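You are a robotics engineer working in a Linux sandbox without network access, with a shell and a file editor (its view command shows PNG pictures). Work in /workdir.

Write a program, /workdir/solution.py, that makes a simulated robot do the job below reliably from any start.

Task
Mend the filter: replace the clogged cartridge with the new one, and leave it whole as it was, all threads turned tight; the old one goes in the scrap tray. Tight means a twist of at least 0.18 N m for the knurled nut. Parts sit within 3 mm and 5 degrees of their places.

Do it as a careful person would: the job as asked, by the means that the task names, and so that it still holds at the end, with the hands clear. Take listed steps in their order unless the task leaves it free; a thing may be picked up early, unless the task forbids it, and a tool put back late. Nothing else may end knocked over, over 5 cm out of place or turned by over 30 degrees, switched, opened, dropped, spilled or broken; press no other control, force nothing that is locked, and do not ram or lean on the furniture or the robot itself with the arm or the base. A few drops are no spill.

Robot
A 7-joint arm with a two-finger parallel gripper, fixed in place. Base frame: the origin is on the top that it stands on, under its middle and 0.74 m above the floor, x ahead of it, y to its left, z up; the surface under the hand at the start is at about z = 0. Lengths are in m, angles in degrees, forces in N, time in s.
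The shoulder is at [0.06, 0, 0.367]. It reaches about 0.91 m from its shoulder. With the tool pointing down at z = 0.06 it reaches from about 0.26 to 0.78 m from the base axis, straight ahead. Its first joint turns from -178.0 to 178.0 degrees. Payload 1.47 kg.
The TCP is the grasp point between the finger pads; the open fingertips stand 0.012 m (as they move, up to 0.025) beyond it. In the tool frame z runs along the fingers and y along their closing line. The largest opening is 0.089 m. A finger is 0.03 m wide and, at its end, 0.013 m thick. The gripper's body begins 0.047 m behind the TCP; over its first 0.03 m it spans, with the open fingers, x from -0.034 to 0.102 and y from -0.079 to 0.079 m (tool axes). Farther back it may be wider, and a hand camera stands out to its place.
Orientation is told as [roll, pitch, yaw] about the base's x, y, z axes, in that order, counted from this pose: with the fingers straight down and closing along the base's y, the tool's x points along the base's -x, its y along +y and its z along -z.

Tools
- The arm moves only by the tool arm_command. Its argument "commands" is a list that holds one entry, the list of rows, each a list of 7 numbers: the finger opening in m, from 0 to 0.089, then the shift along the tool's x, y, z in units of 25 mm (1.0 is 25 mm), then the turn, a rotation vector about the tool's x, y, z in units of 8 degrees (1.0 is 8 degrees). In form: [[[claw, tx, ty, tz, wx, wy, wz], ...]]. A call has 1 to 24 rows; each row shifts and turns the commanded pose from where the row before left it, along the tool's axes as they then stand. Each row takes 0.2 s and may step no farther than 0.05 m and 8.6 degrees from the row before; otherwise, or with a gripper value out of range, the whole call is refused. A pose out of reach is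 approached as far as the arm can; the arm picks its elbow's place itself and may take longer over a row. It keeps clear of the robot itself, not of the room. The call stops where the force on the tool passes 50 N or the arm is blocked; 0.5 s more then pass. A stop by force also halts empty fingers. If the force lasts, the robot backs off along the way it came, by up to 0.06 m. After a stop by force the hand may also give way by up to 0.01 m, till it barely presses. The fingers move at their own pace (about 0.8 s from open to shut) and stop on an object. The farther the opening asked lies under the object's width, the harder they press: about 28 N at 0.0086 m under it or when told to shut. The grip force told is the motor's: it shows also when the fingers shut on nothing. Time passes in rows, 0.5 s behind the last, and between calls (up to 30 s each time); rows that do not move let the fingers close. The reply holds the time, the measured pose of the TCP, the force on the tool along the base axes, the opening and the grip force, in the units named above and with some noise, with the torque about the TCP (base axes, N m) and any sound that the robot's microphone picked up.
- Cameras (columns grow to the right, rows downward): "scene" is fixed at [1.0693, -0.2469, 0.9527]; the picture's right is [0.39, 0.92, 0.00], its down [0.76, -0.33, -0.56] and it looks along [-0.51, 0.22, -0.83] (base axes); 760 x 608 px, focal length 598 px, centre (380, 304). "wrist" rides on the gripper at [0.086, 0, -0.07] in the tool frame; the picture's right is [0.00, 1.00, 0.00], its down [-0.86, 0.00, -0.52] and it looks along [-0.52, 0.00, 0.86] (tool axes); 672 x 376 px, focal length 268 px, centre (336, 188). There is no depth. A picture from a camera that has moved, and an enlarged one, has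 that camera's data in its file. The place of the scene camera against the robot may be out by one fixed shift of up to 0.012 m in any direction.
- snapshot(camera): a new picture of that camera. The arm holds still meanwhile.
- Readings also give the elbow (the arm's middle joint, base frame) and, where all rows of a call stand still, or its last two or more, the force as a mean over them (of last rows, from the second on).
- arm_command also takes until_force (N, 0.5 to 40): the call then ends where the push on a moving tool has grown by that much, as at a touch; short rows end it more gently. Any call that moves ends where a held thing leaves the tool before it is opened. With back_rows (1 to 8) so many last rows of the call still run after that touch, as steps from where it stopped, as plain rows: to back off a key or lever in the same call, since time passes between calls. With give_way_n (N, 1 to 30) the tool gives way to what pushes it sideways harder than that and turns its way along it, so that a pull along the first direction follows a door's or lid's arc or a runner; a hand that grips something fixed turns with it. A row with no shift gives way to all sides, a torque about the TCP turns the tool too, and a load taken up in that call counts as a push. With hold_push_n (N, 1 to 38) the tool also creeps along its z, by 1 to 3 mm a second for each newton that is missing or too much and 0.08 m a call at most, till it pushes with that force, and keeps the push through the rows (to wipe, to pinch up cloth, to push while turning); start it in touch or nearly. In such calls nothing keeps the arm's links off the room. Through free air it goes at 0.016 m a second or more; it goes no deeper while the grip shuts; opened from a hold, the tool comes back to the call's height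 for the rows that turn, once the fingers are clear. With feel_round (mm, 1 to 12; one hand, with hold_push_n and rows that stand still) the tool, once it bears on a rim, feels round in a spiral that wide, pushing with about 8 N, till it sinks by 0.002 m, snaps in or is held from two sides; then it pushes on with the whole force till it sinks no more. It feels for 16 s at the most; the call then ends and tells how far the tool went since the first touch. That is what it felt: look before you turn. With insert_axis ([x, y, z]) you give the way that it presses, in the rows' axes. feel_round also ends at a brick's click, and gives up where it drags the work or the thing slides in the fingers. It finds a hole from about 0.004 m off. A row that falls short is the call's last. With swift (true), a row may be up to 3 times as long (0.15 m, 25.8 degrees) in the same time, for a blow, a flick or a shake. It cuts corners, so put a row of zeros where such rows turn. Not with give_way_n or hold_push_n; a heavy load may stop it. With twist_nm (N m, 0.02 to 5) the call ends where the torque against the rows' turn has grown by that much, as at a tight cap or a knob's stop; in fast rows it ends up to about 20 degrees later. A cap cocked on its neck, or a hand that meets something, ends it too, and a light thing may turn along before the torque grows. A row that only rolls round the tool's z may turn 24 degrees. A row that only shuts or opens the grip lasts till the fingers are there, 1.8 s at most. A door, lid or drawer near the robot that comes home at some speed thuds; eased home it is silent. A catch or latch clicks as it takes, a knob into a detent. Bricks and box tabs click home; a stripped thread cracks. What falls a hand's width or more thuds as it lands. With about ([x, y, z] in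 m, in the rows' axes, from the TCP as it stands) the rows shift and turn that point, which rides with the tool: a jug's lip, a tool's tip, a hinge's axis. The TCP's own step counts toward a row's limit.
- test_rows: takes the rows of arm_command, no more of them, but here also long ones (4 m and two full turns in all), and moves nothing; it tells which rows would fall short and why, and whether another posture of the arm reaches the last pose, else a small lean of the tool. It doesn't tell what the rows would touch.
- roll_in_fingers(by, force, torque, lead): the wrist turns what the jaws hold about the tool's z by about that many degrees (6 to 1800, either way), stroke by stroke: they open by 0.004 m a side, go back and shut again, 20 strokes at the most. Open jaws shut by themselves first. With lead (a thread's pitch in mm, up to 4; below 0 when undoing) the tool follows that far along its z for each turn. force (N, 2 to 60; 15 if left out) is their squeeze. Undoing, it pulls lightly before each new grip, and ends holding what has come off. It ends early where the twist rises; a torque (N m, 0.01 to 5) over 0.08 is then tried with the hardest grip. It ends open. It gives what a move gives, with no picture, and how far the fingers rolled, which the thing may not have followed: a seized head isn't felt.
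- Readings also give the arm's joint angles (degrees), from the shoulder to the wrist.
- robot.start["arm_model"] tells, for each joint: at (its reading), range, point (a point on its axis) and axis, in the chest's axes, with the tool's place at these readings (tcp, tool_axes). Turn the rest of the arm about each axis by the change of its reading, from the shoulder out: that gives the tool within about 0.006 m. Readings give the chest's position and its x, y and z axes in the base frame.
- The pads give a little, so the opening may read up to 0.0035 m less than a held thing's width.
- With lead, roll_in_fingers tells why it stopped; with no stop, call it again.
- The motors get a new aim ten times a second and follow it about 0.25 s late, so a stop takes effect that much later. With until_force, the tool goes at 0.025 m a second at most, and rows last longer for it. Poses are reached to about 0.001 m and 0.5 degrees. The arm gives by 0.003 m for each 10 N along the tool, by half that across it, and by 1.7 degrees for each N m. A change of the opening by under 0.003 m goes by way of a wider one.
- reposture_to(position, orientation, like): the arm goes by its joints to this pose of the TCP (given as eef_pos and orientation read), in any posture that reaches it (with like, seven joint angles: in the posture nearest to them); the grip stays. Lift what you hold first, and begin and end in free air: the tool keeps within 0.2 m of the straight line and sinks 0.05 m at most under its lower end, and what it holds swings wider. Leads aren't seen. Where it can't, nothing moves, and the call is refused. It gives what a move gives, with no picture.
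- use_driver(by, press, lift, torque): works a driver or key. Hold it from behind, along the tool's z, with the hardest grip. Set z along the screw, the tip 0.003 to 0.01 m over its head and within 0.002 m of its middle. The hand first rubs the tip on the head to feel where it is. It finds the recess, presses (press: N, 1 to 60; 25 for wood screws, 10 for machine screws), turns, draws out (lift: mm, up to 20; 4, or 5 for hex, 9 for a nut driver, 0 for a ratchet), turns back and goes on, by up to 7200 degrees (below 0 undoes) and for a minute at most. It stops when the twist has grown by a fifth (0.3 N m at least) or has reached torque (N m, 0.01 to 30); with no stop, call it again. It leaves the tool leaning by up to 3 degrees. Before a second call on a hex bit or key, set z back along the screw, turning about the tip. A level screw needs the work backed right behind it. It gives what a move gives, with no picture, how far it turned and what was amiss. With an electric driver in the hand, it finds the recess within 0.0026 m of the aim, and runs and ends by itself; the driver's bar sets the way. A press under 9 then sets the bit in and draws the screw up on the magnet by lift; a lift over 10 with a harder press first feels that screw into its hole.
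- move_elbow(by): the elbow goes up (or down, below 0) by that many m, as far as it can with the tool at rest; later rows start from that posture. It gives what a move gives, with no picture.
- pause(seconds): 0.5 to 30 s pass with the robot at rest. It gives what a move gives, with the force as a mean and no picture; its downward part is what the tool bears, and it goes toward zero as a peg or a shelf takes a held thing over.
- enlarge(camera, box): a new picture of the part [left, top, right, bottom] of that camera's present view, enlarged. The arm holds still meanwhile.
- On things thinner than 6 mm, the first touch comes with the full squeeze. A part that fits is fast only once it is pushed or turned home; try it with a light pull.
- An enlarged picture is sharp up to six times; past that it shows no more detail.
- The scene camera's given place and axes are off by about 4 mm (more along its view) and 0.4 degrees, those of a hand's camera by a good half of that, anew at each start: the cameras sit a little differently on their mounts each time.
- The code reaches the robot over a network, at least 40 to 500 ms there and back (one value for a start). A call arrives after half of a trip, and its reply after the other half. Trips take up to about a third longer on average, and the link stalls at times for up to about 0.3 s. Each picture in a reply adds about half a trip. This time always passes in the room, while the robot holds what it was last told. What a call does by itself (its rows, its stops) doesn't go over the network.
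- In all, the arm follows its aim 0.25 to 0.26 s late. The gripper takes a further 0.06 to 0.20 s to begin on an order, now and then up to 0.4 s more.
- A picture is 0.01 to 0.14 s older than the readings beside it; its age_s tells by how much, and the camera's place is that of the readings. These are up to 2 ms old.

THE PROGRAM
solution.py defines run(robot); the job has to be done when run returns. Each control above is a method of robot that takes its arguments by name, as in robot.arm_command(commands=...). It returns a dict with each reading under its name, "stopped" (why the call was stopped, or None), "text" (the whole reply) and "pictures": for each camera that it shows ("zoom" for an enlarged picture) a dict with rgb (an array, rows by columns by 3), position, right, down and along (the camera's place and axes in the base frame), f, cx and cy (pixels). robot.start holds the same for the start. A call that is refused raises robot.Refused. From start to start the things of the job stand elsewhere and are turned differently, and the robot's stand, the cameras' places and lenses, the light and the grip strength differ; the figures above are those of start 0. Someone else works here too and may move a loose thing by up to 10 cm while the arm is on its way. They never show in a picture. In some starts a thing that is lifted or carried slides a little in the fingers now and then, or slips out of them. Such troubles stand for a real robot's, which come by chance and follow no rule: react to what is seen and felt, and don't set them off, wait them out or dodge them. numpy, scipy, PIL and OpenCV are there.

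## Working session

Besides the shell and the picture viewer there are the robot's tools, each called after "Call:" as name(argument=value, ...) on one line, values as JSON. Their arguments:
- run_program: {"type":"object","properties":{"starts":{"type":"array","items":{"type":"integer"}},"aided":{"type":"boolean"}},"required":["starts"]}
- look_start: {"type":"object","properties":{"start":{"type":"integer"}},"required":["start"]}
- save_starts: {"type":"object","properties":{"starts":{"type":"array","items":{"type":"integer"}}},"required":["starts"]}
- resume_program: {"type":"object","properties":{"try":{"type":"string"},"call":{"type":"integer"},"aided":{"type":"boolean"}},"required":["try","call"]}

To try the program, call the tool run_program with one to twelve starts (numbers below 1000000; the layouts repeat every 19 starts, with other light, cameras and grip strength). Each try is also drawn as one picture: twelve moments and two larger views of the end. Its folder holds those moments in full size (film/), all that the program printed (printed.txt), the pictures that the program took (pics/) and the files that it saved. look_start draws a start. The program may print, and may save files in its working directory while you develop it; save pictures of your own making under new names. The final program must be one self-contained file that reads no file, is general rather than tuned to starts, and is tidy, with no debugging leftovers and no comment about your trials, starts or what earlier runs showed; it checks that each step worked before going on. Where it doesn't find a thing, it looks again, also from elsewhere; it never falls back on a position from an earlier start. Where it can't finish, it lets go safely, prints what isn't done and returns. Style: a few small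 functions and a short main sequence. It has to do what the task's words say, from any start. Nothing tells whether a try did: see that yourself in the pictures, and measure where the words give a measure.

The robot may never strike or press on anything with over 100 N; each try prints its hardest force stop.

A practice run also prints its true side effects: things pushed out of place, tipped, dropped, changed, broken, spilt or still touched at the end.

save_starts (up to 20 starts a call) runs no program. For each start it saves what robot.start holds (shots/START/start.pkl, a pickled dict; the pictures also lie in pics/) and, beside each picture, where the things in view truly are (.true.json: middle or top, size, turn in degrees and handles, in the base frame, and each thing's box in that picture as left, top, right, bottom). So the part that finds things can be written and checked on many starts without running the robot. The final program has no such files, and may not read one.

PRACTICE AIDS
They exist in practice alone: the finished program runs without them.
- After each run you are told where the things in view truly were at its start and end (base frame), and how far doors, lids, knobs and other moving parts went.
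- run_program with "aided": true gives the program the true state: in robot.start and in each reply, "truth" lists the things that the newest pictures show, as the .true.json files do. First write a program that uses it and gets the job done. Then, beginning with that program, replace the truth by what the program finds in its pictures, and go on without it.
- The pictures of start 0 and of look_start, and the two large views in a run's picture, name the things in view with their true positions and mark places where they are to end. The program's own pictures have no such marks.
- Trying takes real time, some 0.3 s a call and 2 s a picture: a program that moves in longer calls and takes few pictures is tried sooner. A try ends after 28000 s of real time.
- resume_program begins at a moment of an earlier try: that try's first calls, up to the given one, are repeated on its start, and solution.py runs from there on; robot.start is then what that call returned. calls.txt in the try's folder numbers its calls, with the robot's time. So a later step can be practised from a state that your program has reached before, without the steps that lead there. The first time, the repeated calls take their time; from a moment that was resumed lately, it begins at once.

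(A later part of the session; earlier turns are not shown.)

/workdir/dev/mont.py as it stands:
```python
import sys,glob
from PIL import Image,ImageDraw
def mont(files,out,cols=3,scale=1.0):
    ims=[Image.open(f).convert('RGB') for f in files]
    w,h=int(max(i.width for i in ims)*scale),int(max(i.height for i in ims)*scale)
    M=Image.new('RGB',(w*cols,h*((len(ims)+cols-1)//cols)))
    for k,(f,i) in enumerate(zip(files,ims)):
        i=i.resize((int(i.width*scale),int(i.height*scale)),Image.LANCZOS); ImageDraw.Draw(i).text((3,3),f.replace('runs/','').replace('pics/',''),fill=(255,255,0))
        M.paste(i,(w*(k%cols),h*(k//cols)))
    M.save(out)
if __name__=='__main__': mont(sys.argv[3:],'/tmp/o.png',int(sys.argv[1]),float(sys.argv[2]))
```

View /workdir/runs/044_start116/film.png

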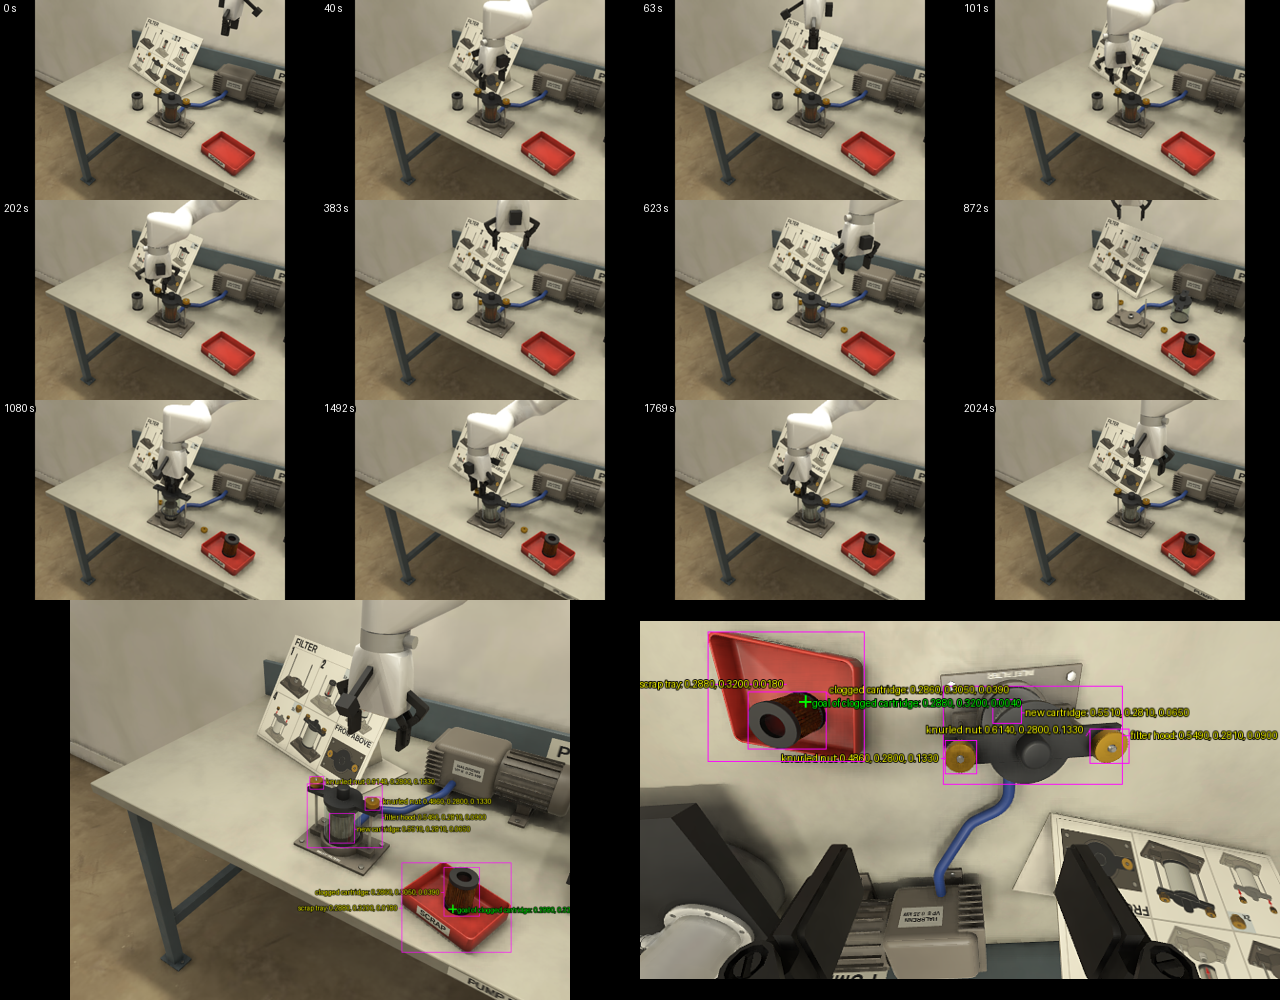

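```bash
cd /workdir; ls runs/044_start116 | head; tail -n 30 runs/044_start116/calls.txt | cut -c1-260; grep -n "until_force\|stopped" runs/044_start116/calls.txt | wc -l
```

```text
calls.txt
film
film.png
pics
printed.txt
solution.py
693 1939.4 s arm_command
694 1942.6 s arm_command
695 1944.0 s arm_command
696 1945.4 s arm_command
697 1946.8 s arm_command
698 1948.2 s arm_command
699 1961.7 s roll_in_fingers
700 1962.9 s arm_command
701 1964.9 s arm_command
702 1967.0 s arm_command
703 1967.3 s enlarge
704 1969.0 s arm_command
705 1972.2 s arm_command
706 1973.6 s arm_command
707 1975.0 s arm_command
708 1976.4 s arm_command
709 1977.8 s arm_command
710 1991.4 s roll_in_fingers
711 1992.6 s arm_command
712 1994.6 s arm_command
713 1996.6 s arm_command
714 1996.9 s enlarge
715 1998.3 s arm_command
716 2001.6 s arm_command
717 2003.0 s arm_command
718 2016.4 s roll_in_fingers
719 2017.7 s arm_command
720 2019.7 s arm_command
721 2021.3 s arm_command
722 2023.7 s arm_command
0
```

```bash
cd /workdir && awk '$2>1100 && $2<1420 && ($4!="arm_command")' runs/044_start116/calls.txt | awk '{printf "%s:%s:%s  ", $1,$2,substr($4,1,4)}'; echo; ls runs/044_start116/pics | grep png | sed -n '1,400p' | tr '\n' ' ' | cut -c1-3000; ls runs/044_start116/film
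```

```text
406:1101.7:enla  408:1105.2:enla  412:1110.1:enla  414:1113.6:enla  416:1117.0:enla  419:1121.5:snap  421:1125.3:snap  423:1129.2:snap  429:1145.5:enla  435:1155.9:enla  437:1159.4:enla  439:1162.9:enla  442:1168.0:snap  444:1171.8:snap  446:1175.7:snap  449:1184.4:enla  451:1187.8:enla  453:1191.4:enla  456:1195.8:snap  458:1199.7:snap  460:1203.6:snap  466:1217.7:enla  474:1231.4:enla  476:1234.9:enla  478:1238.4:enla  481:1244.0:repo  482:1244.3:snap  484:1248.2:snap  486:1252.1:snap  493:1270.8:enla  503:1292.6:enla  505:1295.8:enla  518:1324.1:enla  520:1327.6:enla  522:1332.4:repo  523:1332.7:enla  527:1337.9:enla  532:1414.3:roll  
000_scene.png 000_wrist.png 005_wrist.png 009_wrist.png 012_wrist.png 014_zoom.png 015_zoom.png 018_zoom.png 019_zoom.png 021_zoom.png 022_zoom.png 026_zoom.png 027_zoom.png 030_zoom.png 031_zoom.png 033_zoom.png 034_zoom.png 041_zoom.png 042_zoom.png 046_wrist.png 049_wrist.png 051_wrist.png 057_zoom.png 060_zoom.png 062_zoom.png 066_wrist.png 069_wrist.png 071_wrist.png 076_zoom.png 092_zoom.png 106_zoom.png 114_wrist.png 124_zoom.png 126_zoom.png 128_zoom.png 133_zoom.png 135_zoom.png 137_zoom.png 140_wrist.png 142_wrist.png 145_wrist.png 149_zoom.png 160_zoom.png 173_zoom.png 185_wrist.png 196_zoom.png 198_zoom.png 200_zoom.png 204_zoom.png 206_zoom.png 209_zoom.png 212_wrist.png 214_wrist.png 217_wrist.png 222_zoom.png 238_wrist.png 247_zoom.png 249_zoom.png 251_zoom.png 255_zoom.png 258_zoom.png 260_zoom.png 263_wrist.png 265_wrist.png 267_wrist.png 272_zoom.png 289_wrist.png 299_zoom.png 301_zoom.png 303_zoom.png 306_wrist.png 308_wrist.png 310_wrist.png 314_wrist.png 317_wrist.png 320_wrist.png 324_zoom.png 326_zoom.png 328_zoom.png 330_zoom.png 332_zoom.png 334_zoom.png 336_zoom.png 338_zoom.png 340_zoom.png 342_zoom.png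 345_zoom.png 349_zoom.png 352_wrist.png 354_wrist.png 356_wrist.png 361_zoom.png 376_zoom.png 379_zoom.png 391_zoom.png 393_zoom.png 395_zoom.png 399_zoom.png 402_zoom.png 404_zoom.png 408_wrist.png 410_wrist.png 412_wrist.png 417_zoom.png 428_zoom.png 431_zoom.png 444_zoom.png 446_zoom.png 448_zoom.png 452_zoom.png 454_zoom.png 456_zoom.png 459_wrist.png 461_wrist.png 463_wrist.png 470_zoom.png 476_zoom.png 478_zoom.png 480_zoom.png 483_wrist.png 485_wrist.png 487_wrist.png 490_zoom.png 492_zoom.png 494_zoom.png 497_wrist.png 500_wrist.png 502_wrist.png 508_zoom.png 516_zoom.png 518_zoom.png 520_zoom.png 524_wrist.png 526_wrist.png 528_wrist.png 536_zoom.png 546_zoom.png 548_zoom.png 561_zoom.png 563_zoom.png 567_zoom.png 571_zoom.png 582_zoom.png 596_zoom.png 598_zoom.png 600_zoom.png 603_wrist.png 605_wrist.png 607_wrist.png 613_zoom.png 625_zoom.png 627_zoom.png 641_zoom.png 643_zoom.png 645_zoom.png 649_zoom.png 660_zoom.png 668_zoom.png 680_zoom.png 691_zoom.png 699_zoom.png 710_zoom.png 721_zoom.png 731_zoom.png 742_zoom.png 753_zoom.png 765_zoom.png 
00_0s.png
01_40s.png
02_63s.png
03_101s.png
04_202s.png
05_383s.png
06_623s.png
07_872s.png
08_1080s.png
09_1492s.png
10_1769s.png
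11_2024s.png
```

```bash
cd /workdir/runs/044_start116/pics && python3 /workdir/dev/mont.py 4 0.45 454_zoom.png 470_zoom.png 478_zoom.png 492_zoom.png 508_zoom.png 516_zoom.png 518_zoom.png 520_zoom.png 536_zoom.png 546_zoom.png 500_wrist.png 526_wrist.png; awk '$1>=460 && $1<=475' ../calls.txt; cat 508_zoom.json | head -c 900
```

```text
460 1203.6 s snapshot
461 1206.9 s arm_command
462 1209.1 s arm_command
463 1210.8 s arm_command
464 1216.4 s arm_command
465 1217.4 s arm_command
466 1217.7 s enlarge
467 1219.1 s arm_command
468 1221.0 s arm_command
469 1222.2 s arm_command
470 1225.3 s arm_command
471 1226.9 s arm_command
472 1229.5 s arm_command
473 1231.1 s arm_command
474 1231.4 s enlarge
475 1234.6 s arm_command
{"position": [0.6225, 0.2771, 0.16], "right": [0.9712, -0.2382, 0.0001], "down": [-0.2043, -0.8327, 0.5145], "along": [-0.1224, -0.4997, -0.8575], "f": 941.2, "cx": 336.0, "cy": 211.7, "age_s": 0.031}
```

View /tmp/o.png

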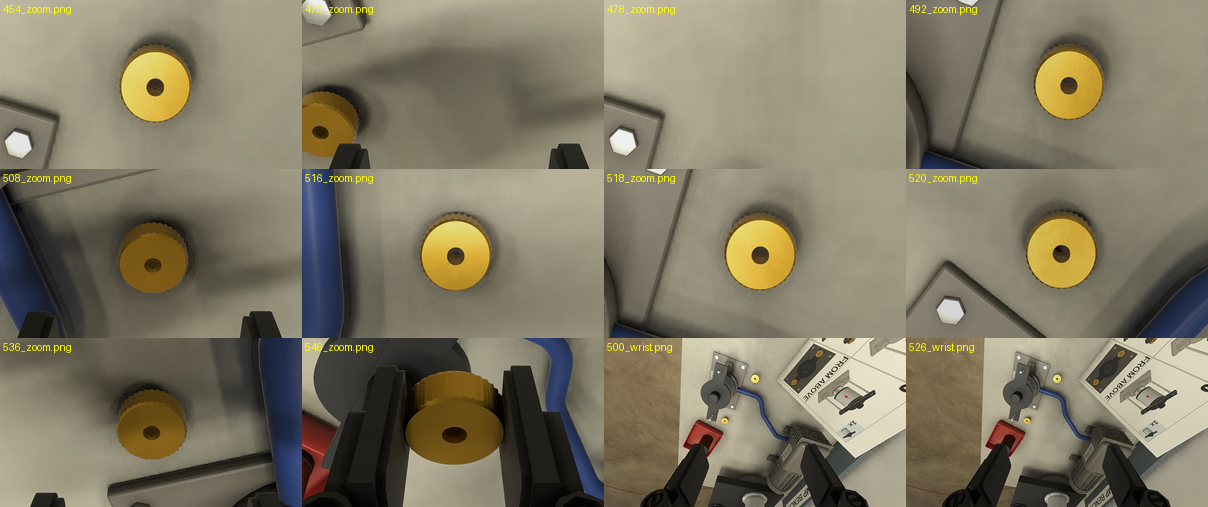

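Call:
run_program(starts=[125,126,127,128,129,130,131,132,133,134,135,136])

```text
start 125: the program ran to its end; ended at 1937 s after 720 calls; force stops 0; side effects: none; picture: runs/045_start125/film.png
truly, at the start (base frame, m): new cartridge middle [0.231, 0.295, 0.035], turned -49.0 degrees; filter hood middle [0.375, 0.403, 0.09], turned 45.0 degrees; knurled nut middle [0.33, 0.358, 0.133], turned 45.0 degrees; knurled nut middle [0.42, 0.448, 0.133], turned 45.0 degrees; clogged cartridge middle [0.375, 0.403, 0.065], turned 45.0 degrees; scrap tray top [0.53, 0.601, 0.004], turned 18.0 degrees; leaflet middle [0.036, 0.474, 0.133], turned 31.0 degrees
truly, at the end (base frame, m): new cartridge middle [0.376, 0.403, 0.065], turned -104.0 degrees; filter hood middle [0.375, 0.404, 0.09], turned 45.0 degrees; knurled nut middle [0.33, 0.358, 0.133], turned 150.0 degrees; knurled nut middle [0.42, 0.448, 0.133], turned 99.0 degrees; clogged cartridge middle [0.542, 0.618, 0.039], turned 48.0 degrees; scrap tray top [0.53, 0.601, 0.004], turned 18.0 degrees; leaflet middle [0.036, 0.474, 0.133], turned 31.0 degrees; scrap tray middle [0.53, 0.601, 0.018], turned 18.0 degrees
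Trying again: the nut is no longer where it was seen.
The filter is mended.

start 126: the program ran to its end; ended at 2044 s after 702 calls; force stops 0; side effects: none; picture: runs/045_start126/film.png
truly, at the start (base frame, m): new cartridge middle [0.161, 0.362, 0.035], turned -51.0 degrees; filter hood middle [0.339, 0.297, 0.09], turned 45.0 degrees; knurled nut middle [0.294, 0.252, 0.133], turned 45.0 degrees; knurled nut middle [0.385, 0.342, 0.133], turned 45.0 degrees; clogged cartridge middle [0.339, 0.297, 0.065], turned 45.0 degrees; scrap tray top [0.531, 0.407, 0.004], turned 41.0 degrees
truly, at the end (base frame, m): new cartridge middle [0.339, 0.297, 0.065], turned -38.0 degrees; filter hood middle [0.339, 0.298, 0.09], turned 45.0 degrees; knurled nut middle [0.294, 0.252, 0.133], turned -57.0 degrees; knurled nut middle [0.385, 0.342, 0.133], turned -78.0 degrees; clogged cartridge middle [0.537, 0.414, 0.039], turned 26.0 degrees; scrap tray top [0.532, 0.407, 0.004], turned 41.0 degrees; scrap tray middle [0.532, 0.407, 0.018], turned 41.0 degrees; leaflet middle [-0.064, 0.449, 0.133], turned 34.0 degrees
Trying again: the nut slipped out of the fingers.
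The filter is mended.

start 127: the program ran to its end; ended at 2001 s after 769 calls; force stops 0; side effects: none; picture: runs/045_start127/film.png
truly, at the start (base frame, m): new cartridge middle [0.718, 0.272, 0.035], turned -111.0 degrees; filter hood middle [0.55, 0.18, 0.09], turned -180.0 degrees; knurled nut middle [0.614, 0.18, 0.133], turned -180.0 degrees; knurled nut middle [0.486, 0.18, 0.133], turned -180.0 degrees; clogged cartridge middle [0.55, 0.18, 0.065], turned -180.0 degrees; scrap tray top [0.322, 0.081, 0.004], turned -154.0 degrees
truly, at the end (base frame, m): new cartridge middle [0.55, 0.181, 0.065], turned -155.0 degrees; filter hood middle [0.55, 0.181, 0.09], turned -180.0 degrees; knurled nut middle [0.614, 0.18, 0.133], turned -44.0 degrees; knurled nut middle [0.486, 0.18, 0.133], turned 37.0 degrees; clogged cartridge middle [0.302, 0.073, 0.039], turned 167.0 degrees; scrap tray top [0.323, 0.081, 0.004], turned -154.0 degrees; scrap tray middle [0.323, 0.081, 0.018], turned -154.0 degrees
The filter is mended.

start 128: the program ran to its end; ended at 2049 s after 797 calls; force stops 0; side effects: none; picture: runs/045_start128/film.png
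truly, at the start (base frame, m): new cartridge middle [0.128, -0.196, 0.035], turned 133.0 degrees; filter hood middle [0.297, -0.269, 0.09], turned -45.0 degrees; knurled nut middle [0.252, -0.223, 0.133], turned -45.0 degrees; knurled nut middle [0.342, -0.314, 0.133], turned -45.0 degrees; clogged cartridge middle [0.297, -0.269, 0.065], turned -45.0 degrees; scrap tray top [0.423, -0.436, 0.004], turned -29.0 degrees; scrap tray middle [0.423, -0.436, 0.018], turned -29.0 degrees
truly, at the end (base frame, m): new cartridge middle [0.296, -0.268, 0.065], turned 163.0 degrees; filter hood middle [0.296, -0.269, 0.09], turned -45.0 degrees; knurled nut middle [0.252, -0.223, 0.133], turned 97.0 degrees; knurled nut middle [0.342, -0.314, 0.133], turned 113.0 degrees; clogged cartridge middle [0.428, -0.438, 0.039], turned -31.0 degrees; scrap tray top [0.424, -0.436, 0.004], turned -29.0 degrees; scrap tray middle [0.424, -0.436, 0.018], turned -29.0 degrees
Trying again: the nut slipped out of the fingers.
The filter is mended.

start 129: the program ran to its end; ended at 1714 s after 645 calls; force stops 0; side effects: none; picture: runs/045_start129/film.png
truly, at the start (base frame, m): new cartridge middle [0.396, -0.567, 0.035], turned -10.0 degrees; filter hood middle [0.375, -0.403, 0.09], turned 135.0 degrees; knurled nut middle [0.42, -0.448, 0.133], turned 135.0 degrees; knurled nut middle [0.33, -0.358, 0.133], turned 135.0 degrees; clogged cartridge middle [0.375, -0.403, 0.065], turned 135.0 degrees
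truly, at the end (base frame, m): new cartridge middle [0.375, -0.404, 0.065], turned 21.0 degrees; filter hood middle [0.374, -0.403, 0.09], turned 135.0 degrees; knurled nut middle [0.42, -0.448, 0.133], turned 13.0 degrees; knurled nut middle [0.33, -0.358, 0.133], turned -157.0 degrees; clogged cartridge middle [0.12, -0.337, 0.039], turned 50.0 degrees; scrap tray top [0.125, -0.324, 0.004], turned 145.0 degrees; scrap tray middle [0.125, -0.324, 0.018], turned 145.0 degrees; leaflet middle [0.312, -0.811, 0.133], turned 134.0 degrees
The filter is mended.

start 130: the program ran to its end; ended at 1877 s after 753 calls; force stops 0; side effects: none; picture: runs/045_start130/film.png
truly, at the start (base frame, m): new cartridge middle [0.038, -0.217, 0.035], turned 17.0 degrees; filter hood middle [0.02, -0.4, 0.09], turned -90.0 degrees; knurled nut middle [0.02, -0.336, 0.133], turned -90.0 degrees; knurled nut middle [0.02, -0.464, 0.133], turned -90.0 degrees; clogged cartridge middle [0.02, -0.4, 0.065], turned -90.0 degrees; scrap tray top [-0.01, -0.655, 0.004], turned -76.0 degrees
truly, at the end (base frame, m): new cartridge middle [0.02, -0.401, 0.065], turned -13.0 degrees; filter hood middle [0.02, -0.401, 0.09], turned -89.0 degrees; knurled nut middle [0.02, -0.336, 0.133], turned -146.0 degrees; knurled nut middle [0.02, -0.464, 0.133], turned 144.0 degrees; clogged cartridge middle [-0.012, -0.656, 0.039], turned -16.0 degrees; scrap tray top [-0.01, -0.655, 0.004], turned -76.0 degrees; scrap tray middle [-0.01, -0.655, 0.018], turned -76.0 degrees
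Trying again: the nut is no longer where it was seen.
The filter is mended.

start 131: the program ran to its end; ended at 1996 s after 682 calls; force stops 0; side effects: none; picture: runs/045_start131/film.png
truly, at the start (base frame, m): new cartridge middle [0.491, 0.22, 0.035], turned 15.0 degrees; filter hood middle [0.55, 0.02, 0.09], turned 0.0 degrees; knurled nut middle [0.486, 0.02, 0.133], turned 0.0 degrees; knurled nut middle [0.614, 0.02, 0.133], turned 0.0 degrees; clogged cartridge middle [0.55, 0.02, 0.065], turned 0.0 degrees; scrap tray top [0.844, 0.045, 0.004], turned 31.0 degrees; leaflet middle [0.183, 0.365, 0.133], turned 2.0 degrees
truly, at the end (base frame, m): new cartridge middle [0.551, 0.02, 0.065], turned 3.0 degrees; filter hood middle [0.55, 0.021, 0.09], turned 0.0 degrees; knurled nut middle [0.486, 0.02, 0.133], turned -57.0 degrees; knurled nut middle [0.614, 0.02, 0.133], turned 36.0 degrees; clogged cartridge middle [0.848, 0.036, 0.039], turned 0.0 degrees; scrap tray middle [0.844, 0.045, 0.018], turned 31.0 degrees
The filter is mended.

start 132: the program ran to its end; ended at 1824 s after 732 calls; force stops 0; side effects: none; picture: runs/045_start132/film.png
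truly, at the start (base frame, m): new cartridge middle [0.37, 0.078, 0.035], turned 80.0 degrees; filter hood middle [0.55, 0.02, 0.09], turned 0.0 degrees; knurled nut middle [0.486, 0.02, 0.133], turned 0.0 degrees; knurled nut middle [0.614, 0.02, 0.133], turned 0.0 degrees; clogged cartridge middle [0.55, 0.02, 0.065], turned 0.0 degrees; scrap tray top [0.823, 0.085, 0.004], turned -35.0 degrees
truly, at the end (base frame, m): new cartridge middle [0.55, 0.02, 0.065], turned -177.0 degrees; filter hood middle [0.55, 0.02, 0.09], turned 0.0 degrees; knurled nut middle [0.486, 0.02, 0.133], turned 22.0 degrees; knurled nut middle [0.614, 0.02, 0.133], turned -128.0 degrees; clogged cartridge middle [0.841, 0.09, 0.039], turned 10.0 degrees; scrap tray top [0.823, 0.085, 0.004], turned -35.0 degrees; leaflet middle [0.268, 0.339, 0.133], turned -2.0 degrees; scrap tray middle [0.823, 0.085, 0.018], turned -35.0 degrees
Trying again: the nut slipped out of the fingers.
The filter is mended.

start 133: the program ran to its end; ended at 2050 s after 792 calls; force stops 0; side effects: none; picture: runs/045_start133/film.png
truly, at the start (base frame, m): new cartridge middle [0.699, -0.058, 0.035], turned -28.0 degrees; filter hood middle [0.55, 0.02, 0.09], turned 0.0 degrees; knurled nut middle [0.486, 0.02, 0.133], turned 0.0 degrees; knurled nut middle [0.614, 0.02, 0.133], turned 0.0 degrees; clogged cartridge middle [0.55, 0.02, 0.065], turned 0.0 degrees; scrap tray top [0.847, -0.001, 0.004], turned 14.0 degrees
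truly, at the end (base frame, m): new cartridge middle [0.55, 0.019, 0.065], turned -16.0 degrees; filter hood middle [0.55, 0.02, 0.09], turned 0.0 degrees; knurled nut middle [0.486, 0.02, 0.133], turned -169.0 degrees; knurled nut middle [0.614, 0.02, 0.133], turned -164.0 degrees; clogged cartridge middle [0.87, 0.02, 0.039], turned -63.0 degrees; scrap tray top [0.849, -0.001, 0.004], turned 14.0 degrees
Trying again: the nut slipped out of the fingers.
Trying again: the clogged cartridge slipped out of the fingers.
Trying again: the nut slipped out of the fingers.
The filter is mended.

start 134: the program ran to its end; ended at 1741 s after 700 calls; force stops 0; side effects: none; picture: runs/045_start134/film.png
truly, at the start (base frame, m): new cartridge middle [0.321, 0.238, 0.035], turned 0.0 degrees; filter hood middle [0.41, 0.368, 0.09], turned 45.0 degrees; knurled nut middle [0.365, 0.323, 0.133], turned 45.0 degrees; knurled nut middle [0.455, 0.413, 0.133], turned 45.0 degrees; clogged cartridge middle [0.41, 0.368, 0.065], turned 45.0 degrees; scrap tray top [0.51, 0.541, 0.004], turned 55.0 degrees
truly, at the end (base frame, m): new cartridge middle [0.409, 0.367, 0.065], turned 14.0 degrees; filter hood middle [0.409, 0.368, 0.09], turned 45.0 degrees; knurled nut middle [0.365, 0.323, 0.133], turned -43.0 degrees; knurled nut middle [0.455, 0.413, 0.133], turned -115.0 degrees; clogged cartridge middle [0.511, 0.532, 0.039], turned 50.0 degrees; scrap tray middle [0.51, 0.541, 0.018], turned 55.0 degrees
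Trying again: the fingers did not get the nut.
The filter is mended.

start 135: the program ran to its end; ended at 1794 s after 660 calls; force stops 0; side effects: none; picture: runs/045_start135/film.png
truly, at the start (base frame, m): new cartridge middle [0.731, 0.273, 0.035], turned 35.0 degrees; filter hood middle [0.55, 0.28, 0.09], turned -180.0 degrees; knurled nut middle [0.614, 0.28, 0.133], turned -180.0 degrees; knurled nut middle [0.486, 0.28, 0.133], turned -180.0 degrees; clogged cartridge middle [0.55, 0.28, 0.065], turned -180.0 degrees; scrap tray top [0.288, 0.32, 0.004], turned 165.0 degrees; scrap tray middle [0.288, 0.32, 0.018], turned 165.0 degrees
truly, at the end (base frame, m): new cartridge middle [0.551, 0.28, 0.065], turned -13.0 degrees; filter hood middle [0.55, 0.281, 0.09], turned -180.0 degrees; knurled nut middle [0.614, 0.28, 0.133], turned 117.0 degrees; knurled nut middle [0.486, 0.28, 0.133], turned -70.0 degrees; clogged cartridge middle [0.29, 0.318, 0.039], turned 164.0 degrees; scrap tray top [0.289, 0.32, 0.004], turned 165.0 degrees; scrap tray middle [0.289, 0.32, 0.018], turned 165.0 degrees
The filter is mended.

start 136: the program ran to its end; ended at 1919 s after 610 calls; force stops 0; side effects: none; picture: runs/045_start136/film.png
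truly, at the start (base frame, m): new cartridge middle [0.303, 0.066, 0.035], turned 38.0 degrees; filter hood middle [0.45, 0.02, 0.09], turned 0.0 degrees; knurled nut middle [0.386, 0.02, 0.133], turned 0.0 degrees; knurled nut middle [0.514, 0.02, 0.133], turned 0.0 degrees; clogged cartridge middle [0.45, 0.02, 0.065], turned 0.0 degrees; scrap tray top [0.635, 0.057, 0.004], turned 0.0 degrees
truly, at the end (base frame, m): new cartridge middle [0.451, 0.02, 0.065], turned 19.0 degrees; filter hood middle [0.451, 0.019, 0.09], turned 0.0 degrees; knurled nut middle [0.386, 0.02, 0.133], turned -19.0 degrees; knurled nut middle [0.514, 0.02, 0.133], turned 42.0 degrees; clogged cartridge middle [0.647, 0.056, 0.039], turned 11.0 degrees; scrap tray middle [0.635, 0.057, 0.018], turned 0.0 degrees; leaflet middle [0.274, 0.371, 0.133], turned 4.0 degrees
The filter is mended.
```

```bash
cd /workdir && python3 dev/mont.py 6 0.36 $(for s in 113 114 115 116 117 118 119 120 121 122 123 124; do ls runs/044_start$s/film/11_*.png; done; for s in 125 126 127 128 129 130 131 132 133 134 135 136; do ls runs/045_start$s/film/11_*.png; done); for s in 90 95; do grep -E "alt[0-9]+" runs/040_start$s/log.txt | tail -n 4 | cut -c1-330; done; cmp solution.py dev/final_v8.py && cmp solution.py runs/045_start136/solution.py && echo same; grep -nE "#" solution.py | grep -v -- "-----"; grep -nE "open\(['\"]|import " solution.py
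```

```text
1980.1 alt294 16 TQ [-0.018 0.068 11.5] []
2010.4 alt421 1 TQ [-0.0293 -0.1244 12.5] []
2042.0 alt294 15 TQ [0.682 0.168 11.9] []
2072.7 alt421 2 TQ [-0.4293 -0.1244 12.1] []
2041.0 alt554 1 TQ [-0.2839 -0.4464 10.8] []
2067.3 alt426 19 TQ [-0.5839 -0.1989 12] []
2097.1 alt554 1 TQ [-0.0839 0.8536 12] []
2123.7 alt426 1 TQ [-0.2839 -0.0989 11.8] []
same
159:# rests: the heights and attitudes in which a part may be found; rocks: from how far it falls back
160:# to standing upright, and to lying; aside and twist: how the hand is shifted and rolled from the plain grasp.
6:from collections import namedtuple
7:from contextlib import suppress
8:from functools import partial
9:from itertools import chain, product
10:from operator import itemgetter
11:from types import SimpleNamespace
13:import cv2
14:import numpy as np
15:from scipy.optimize import least_squares
16:from scipy.spatial import ConvexHull
17:from scipy.spatial.transform import Rotation
```

View /tmp/o.png

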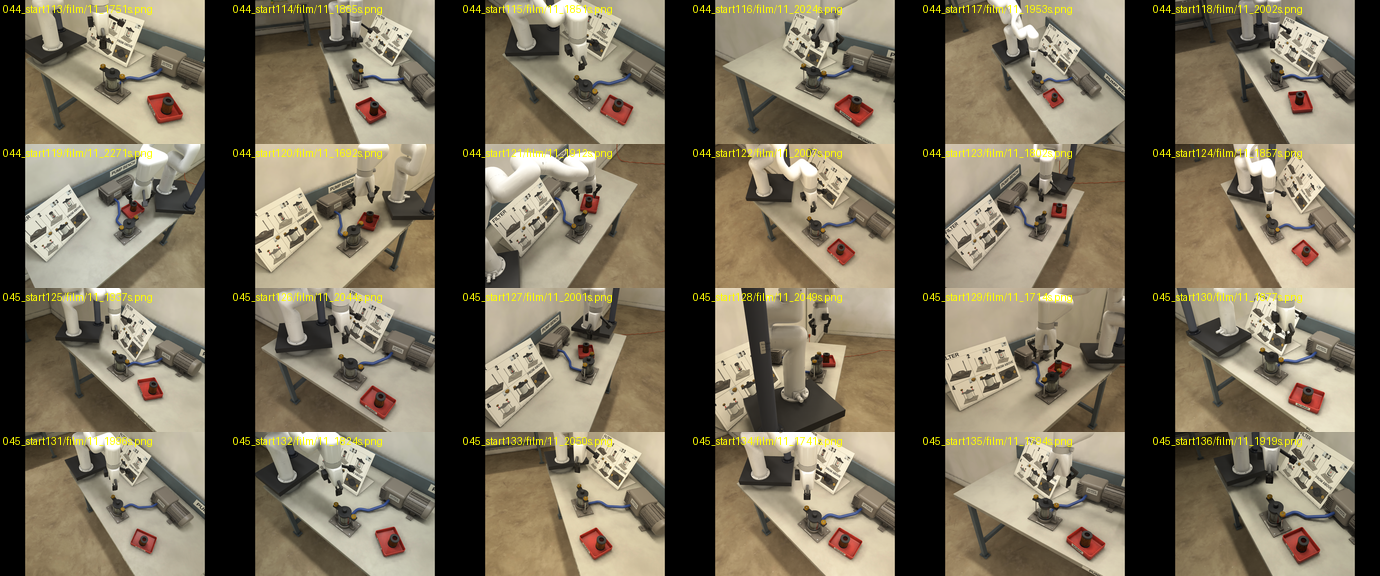

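```bash
cd /workdir && for d in runs/042_* runs/043_*; do echo -n "$d:$(grep -c '!! DROP ' $d/log.txt) "; done; echo; cat runs/04[45]_*/printed.txt | sort | uniq -c
```

```text
runs/042_start87:2 runs/042_start90:3 runs/042_start91:1 runs/042_start92:1 runs/042_start93:3 runs/042_start95:2 runs/042_start96:2 runs/042_start98:1 runs/043_start87:2 runs/043_start94:4 runs/043_start97:3 runs/043_start99:1 
     24 The filter is mended.
      1 Trying again: the clogged cartridge slipped out of the fingers.
      1 Trying again: the fingers did not get the new cartridge.
      2 Trying again: the fingers did not get the nut.
      1 Trying again: the hand met something on its way.
      1 Trying again: the hood slipped out of the fingers.
      4 Trying again: the nut is no longer where it was seen.
      6 Trying again: the nut slipped out of the fingers.
```

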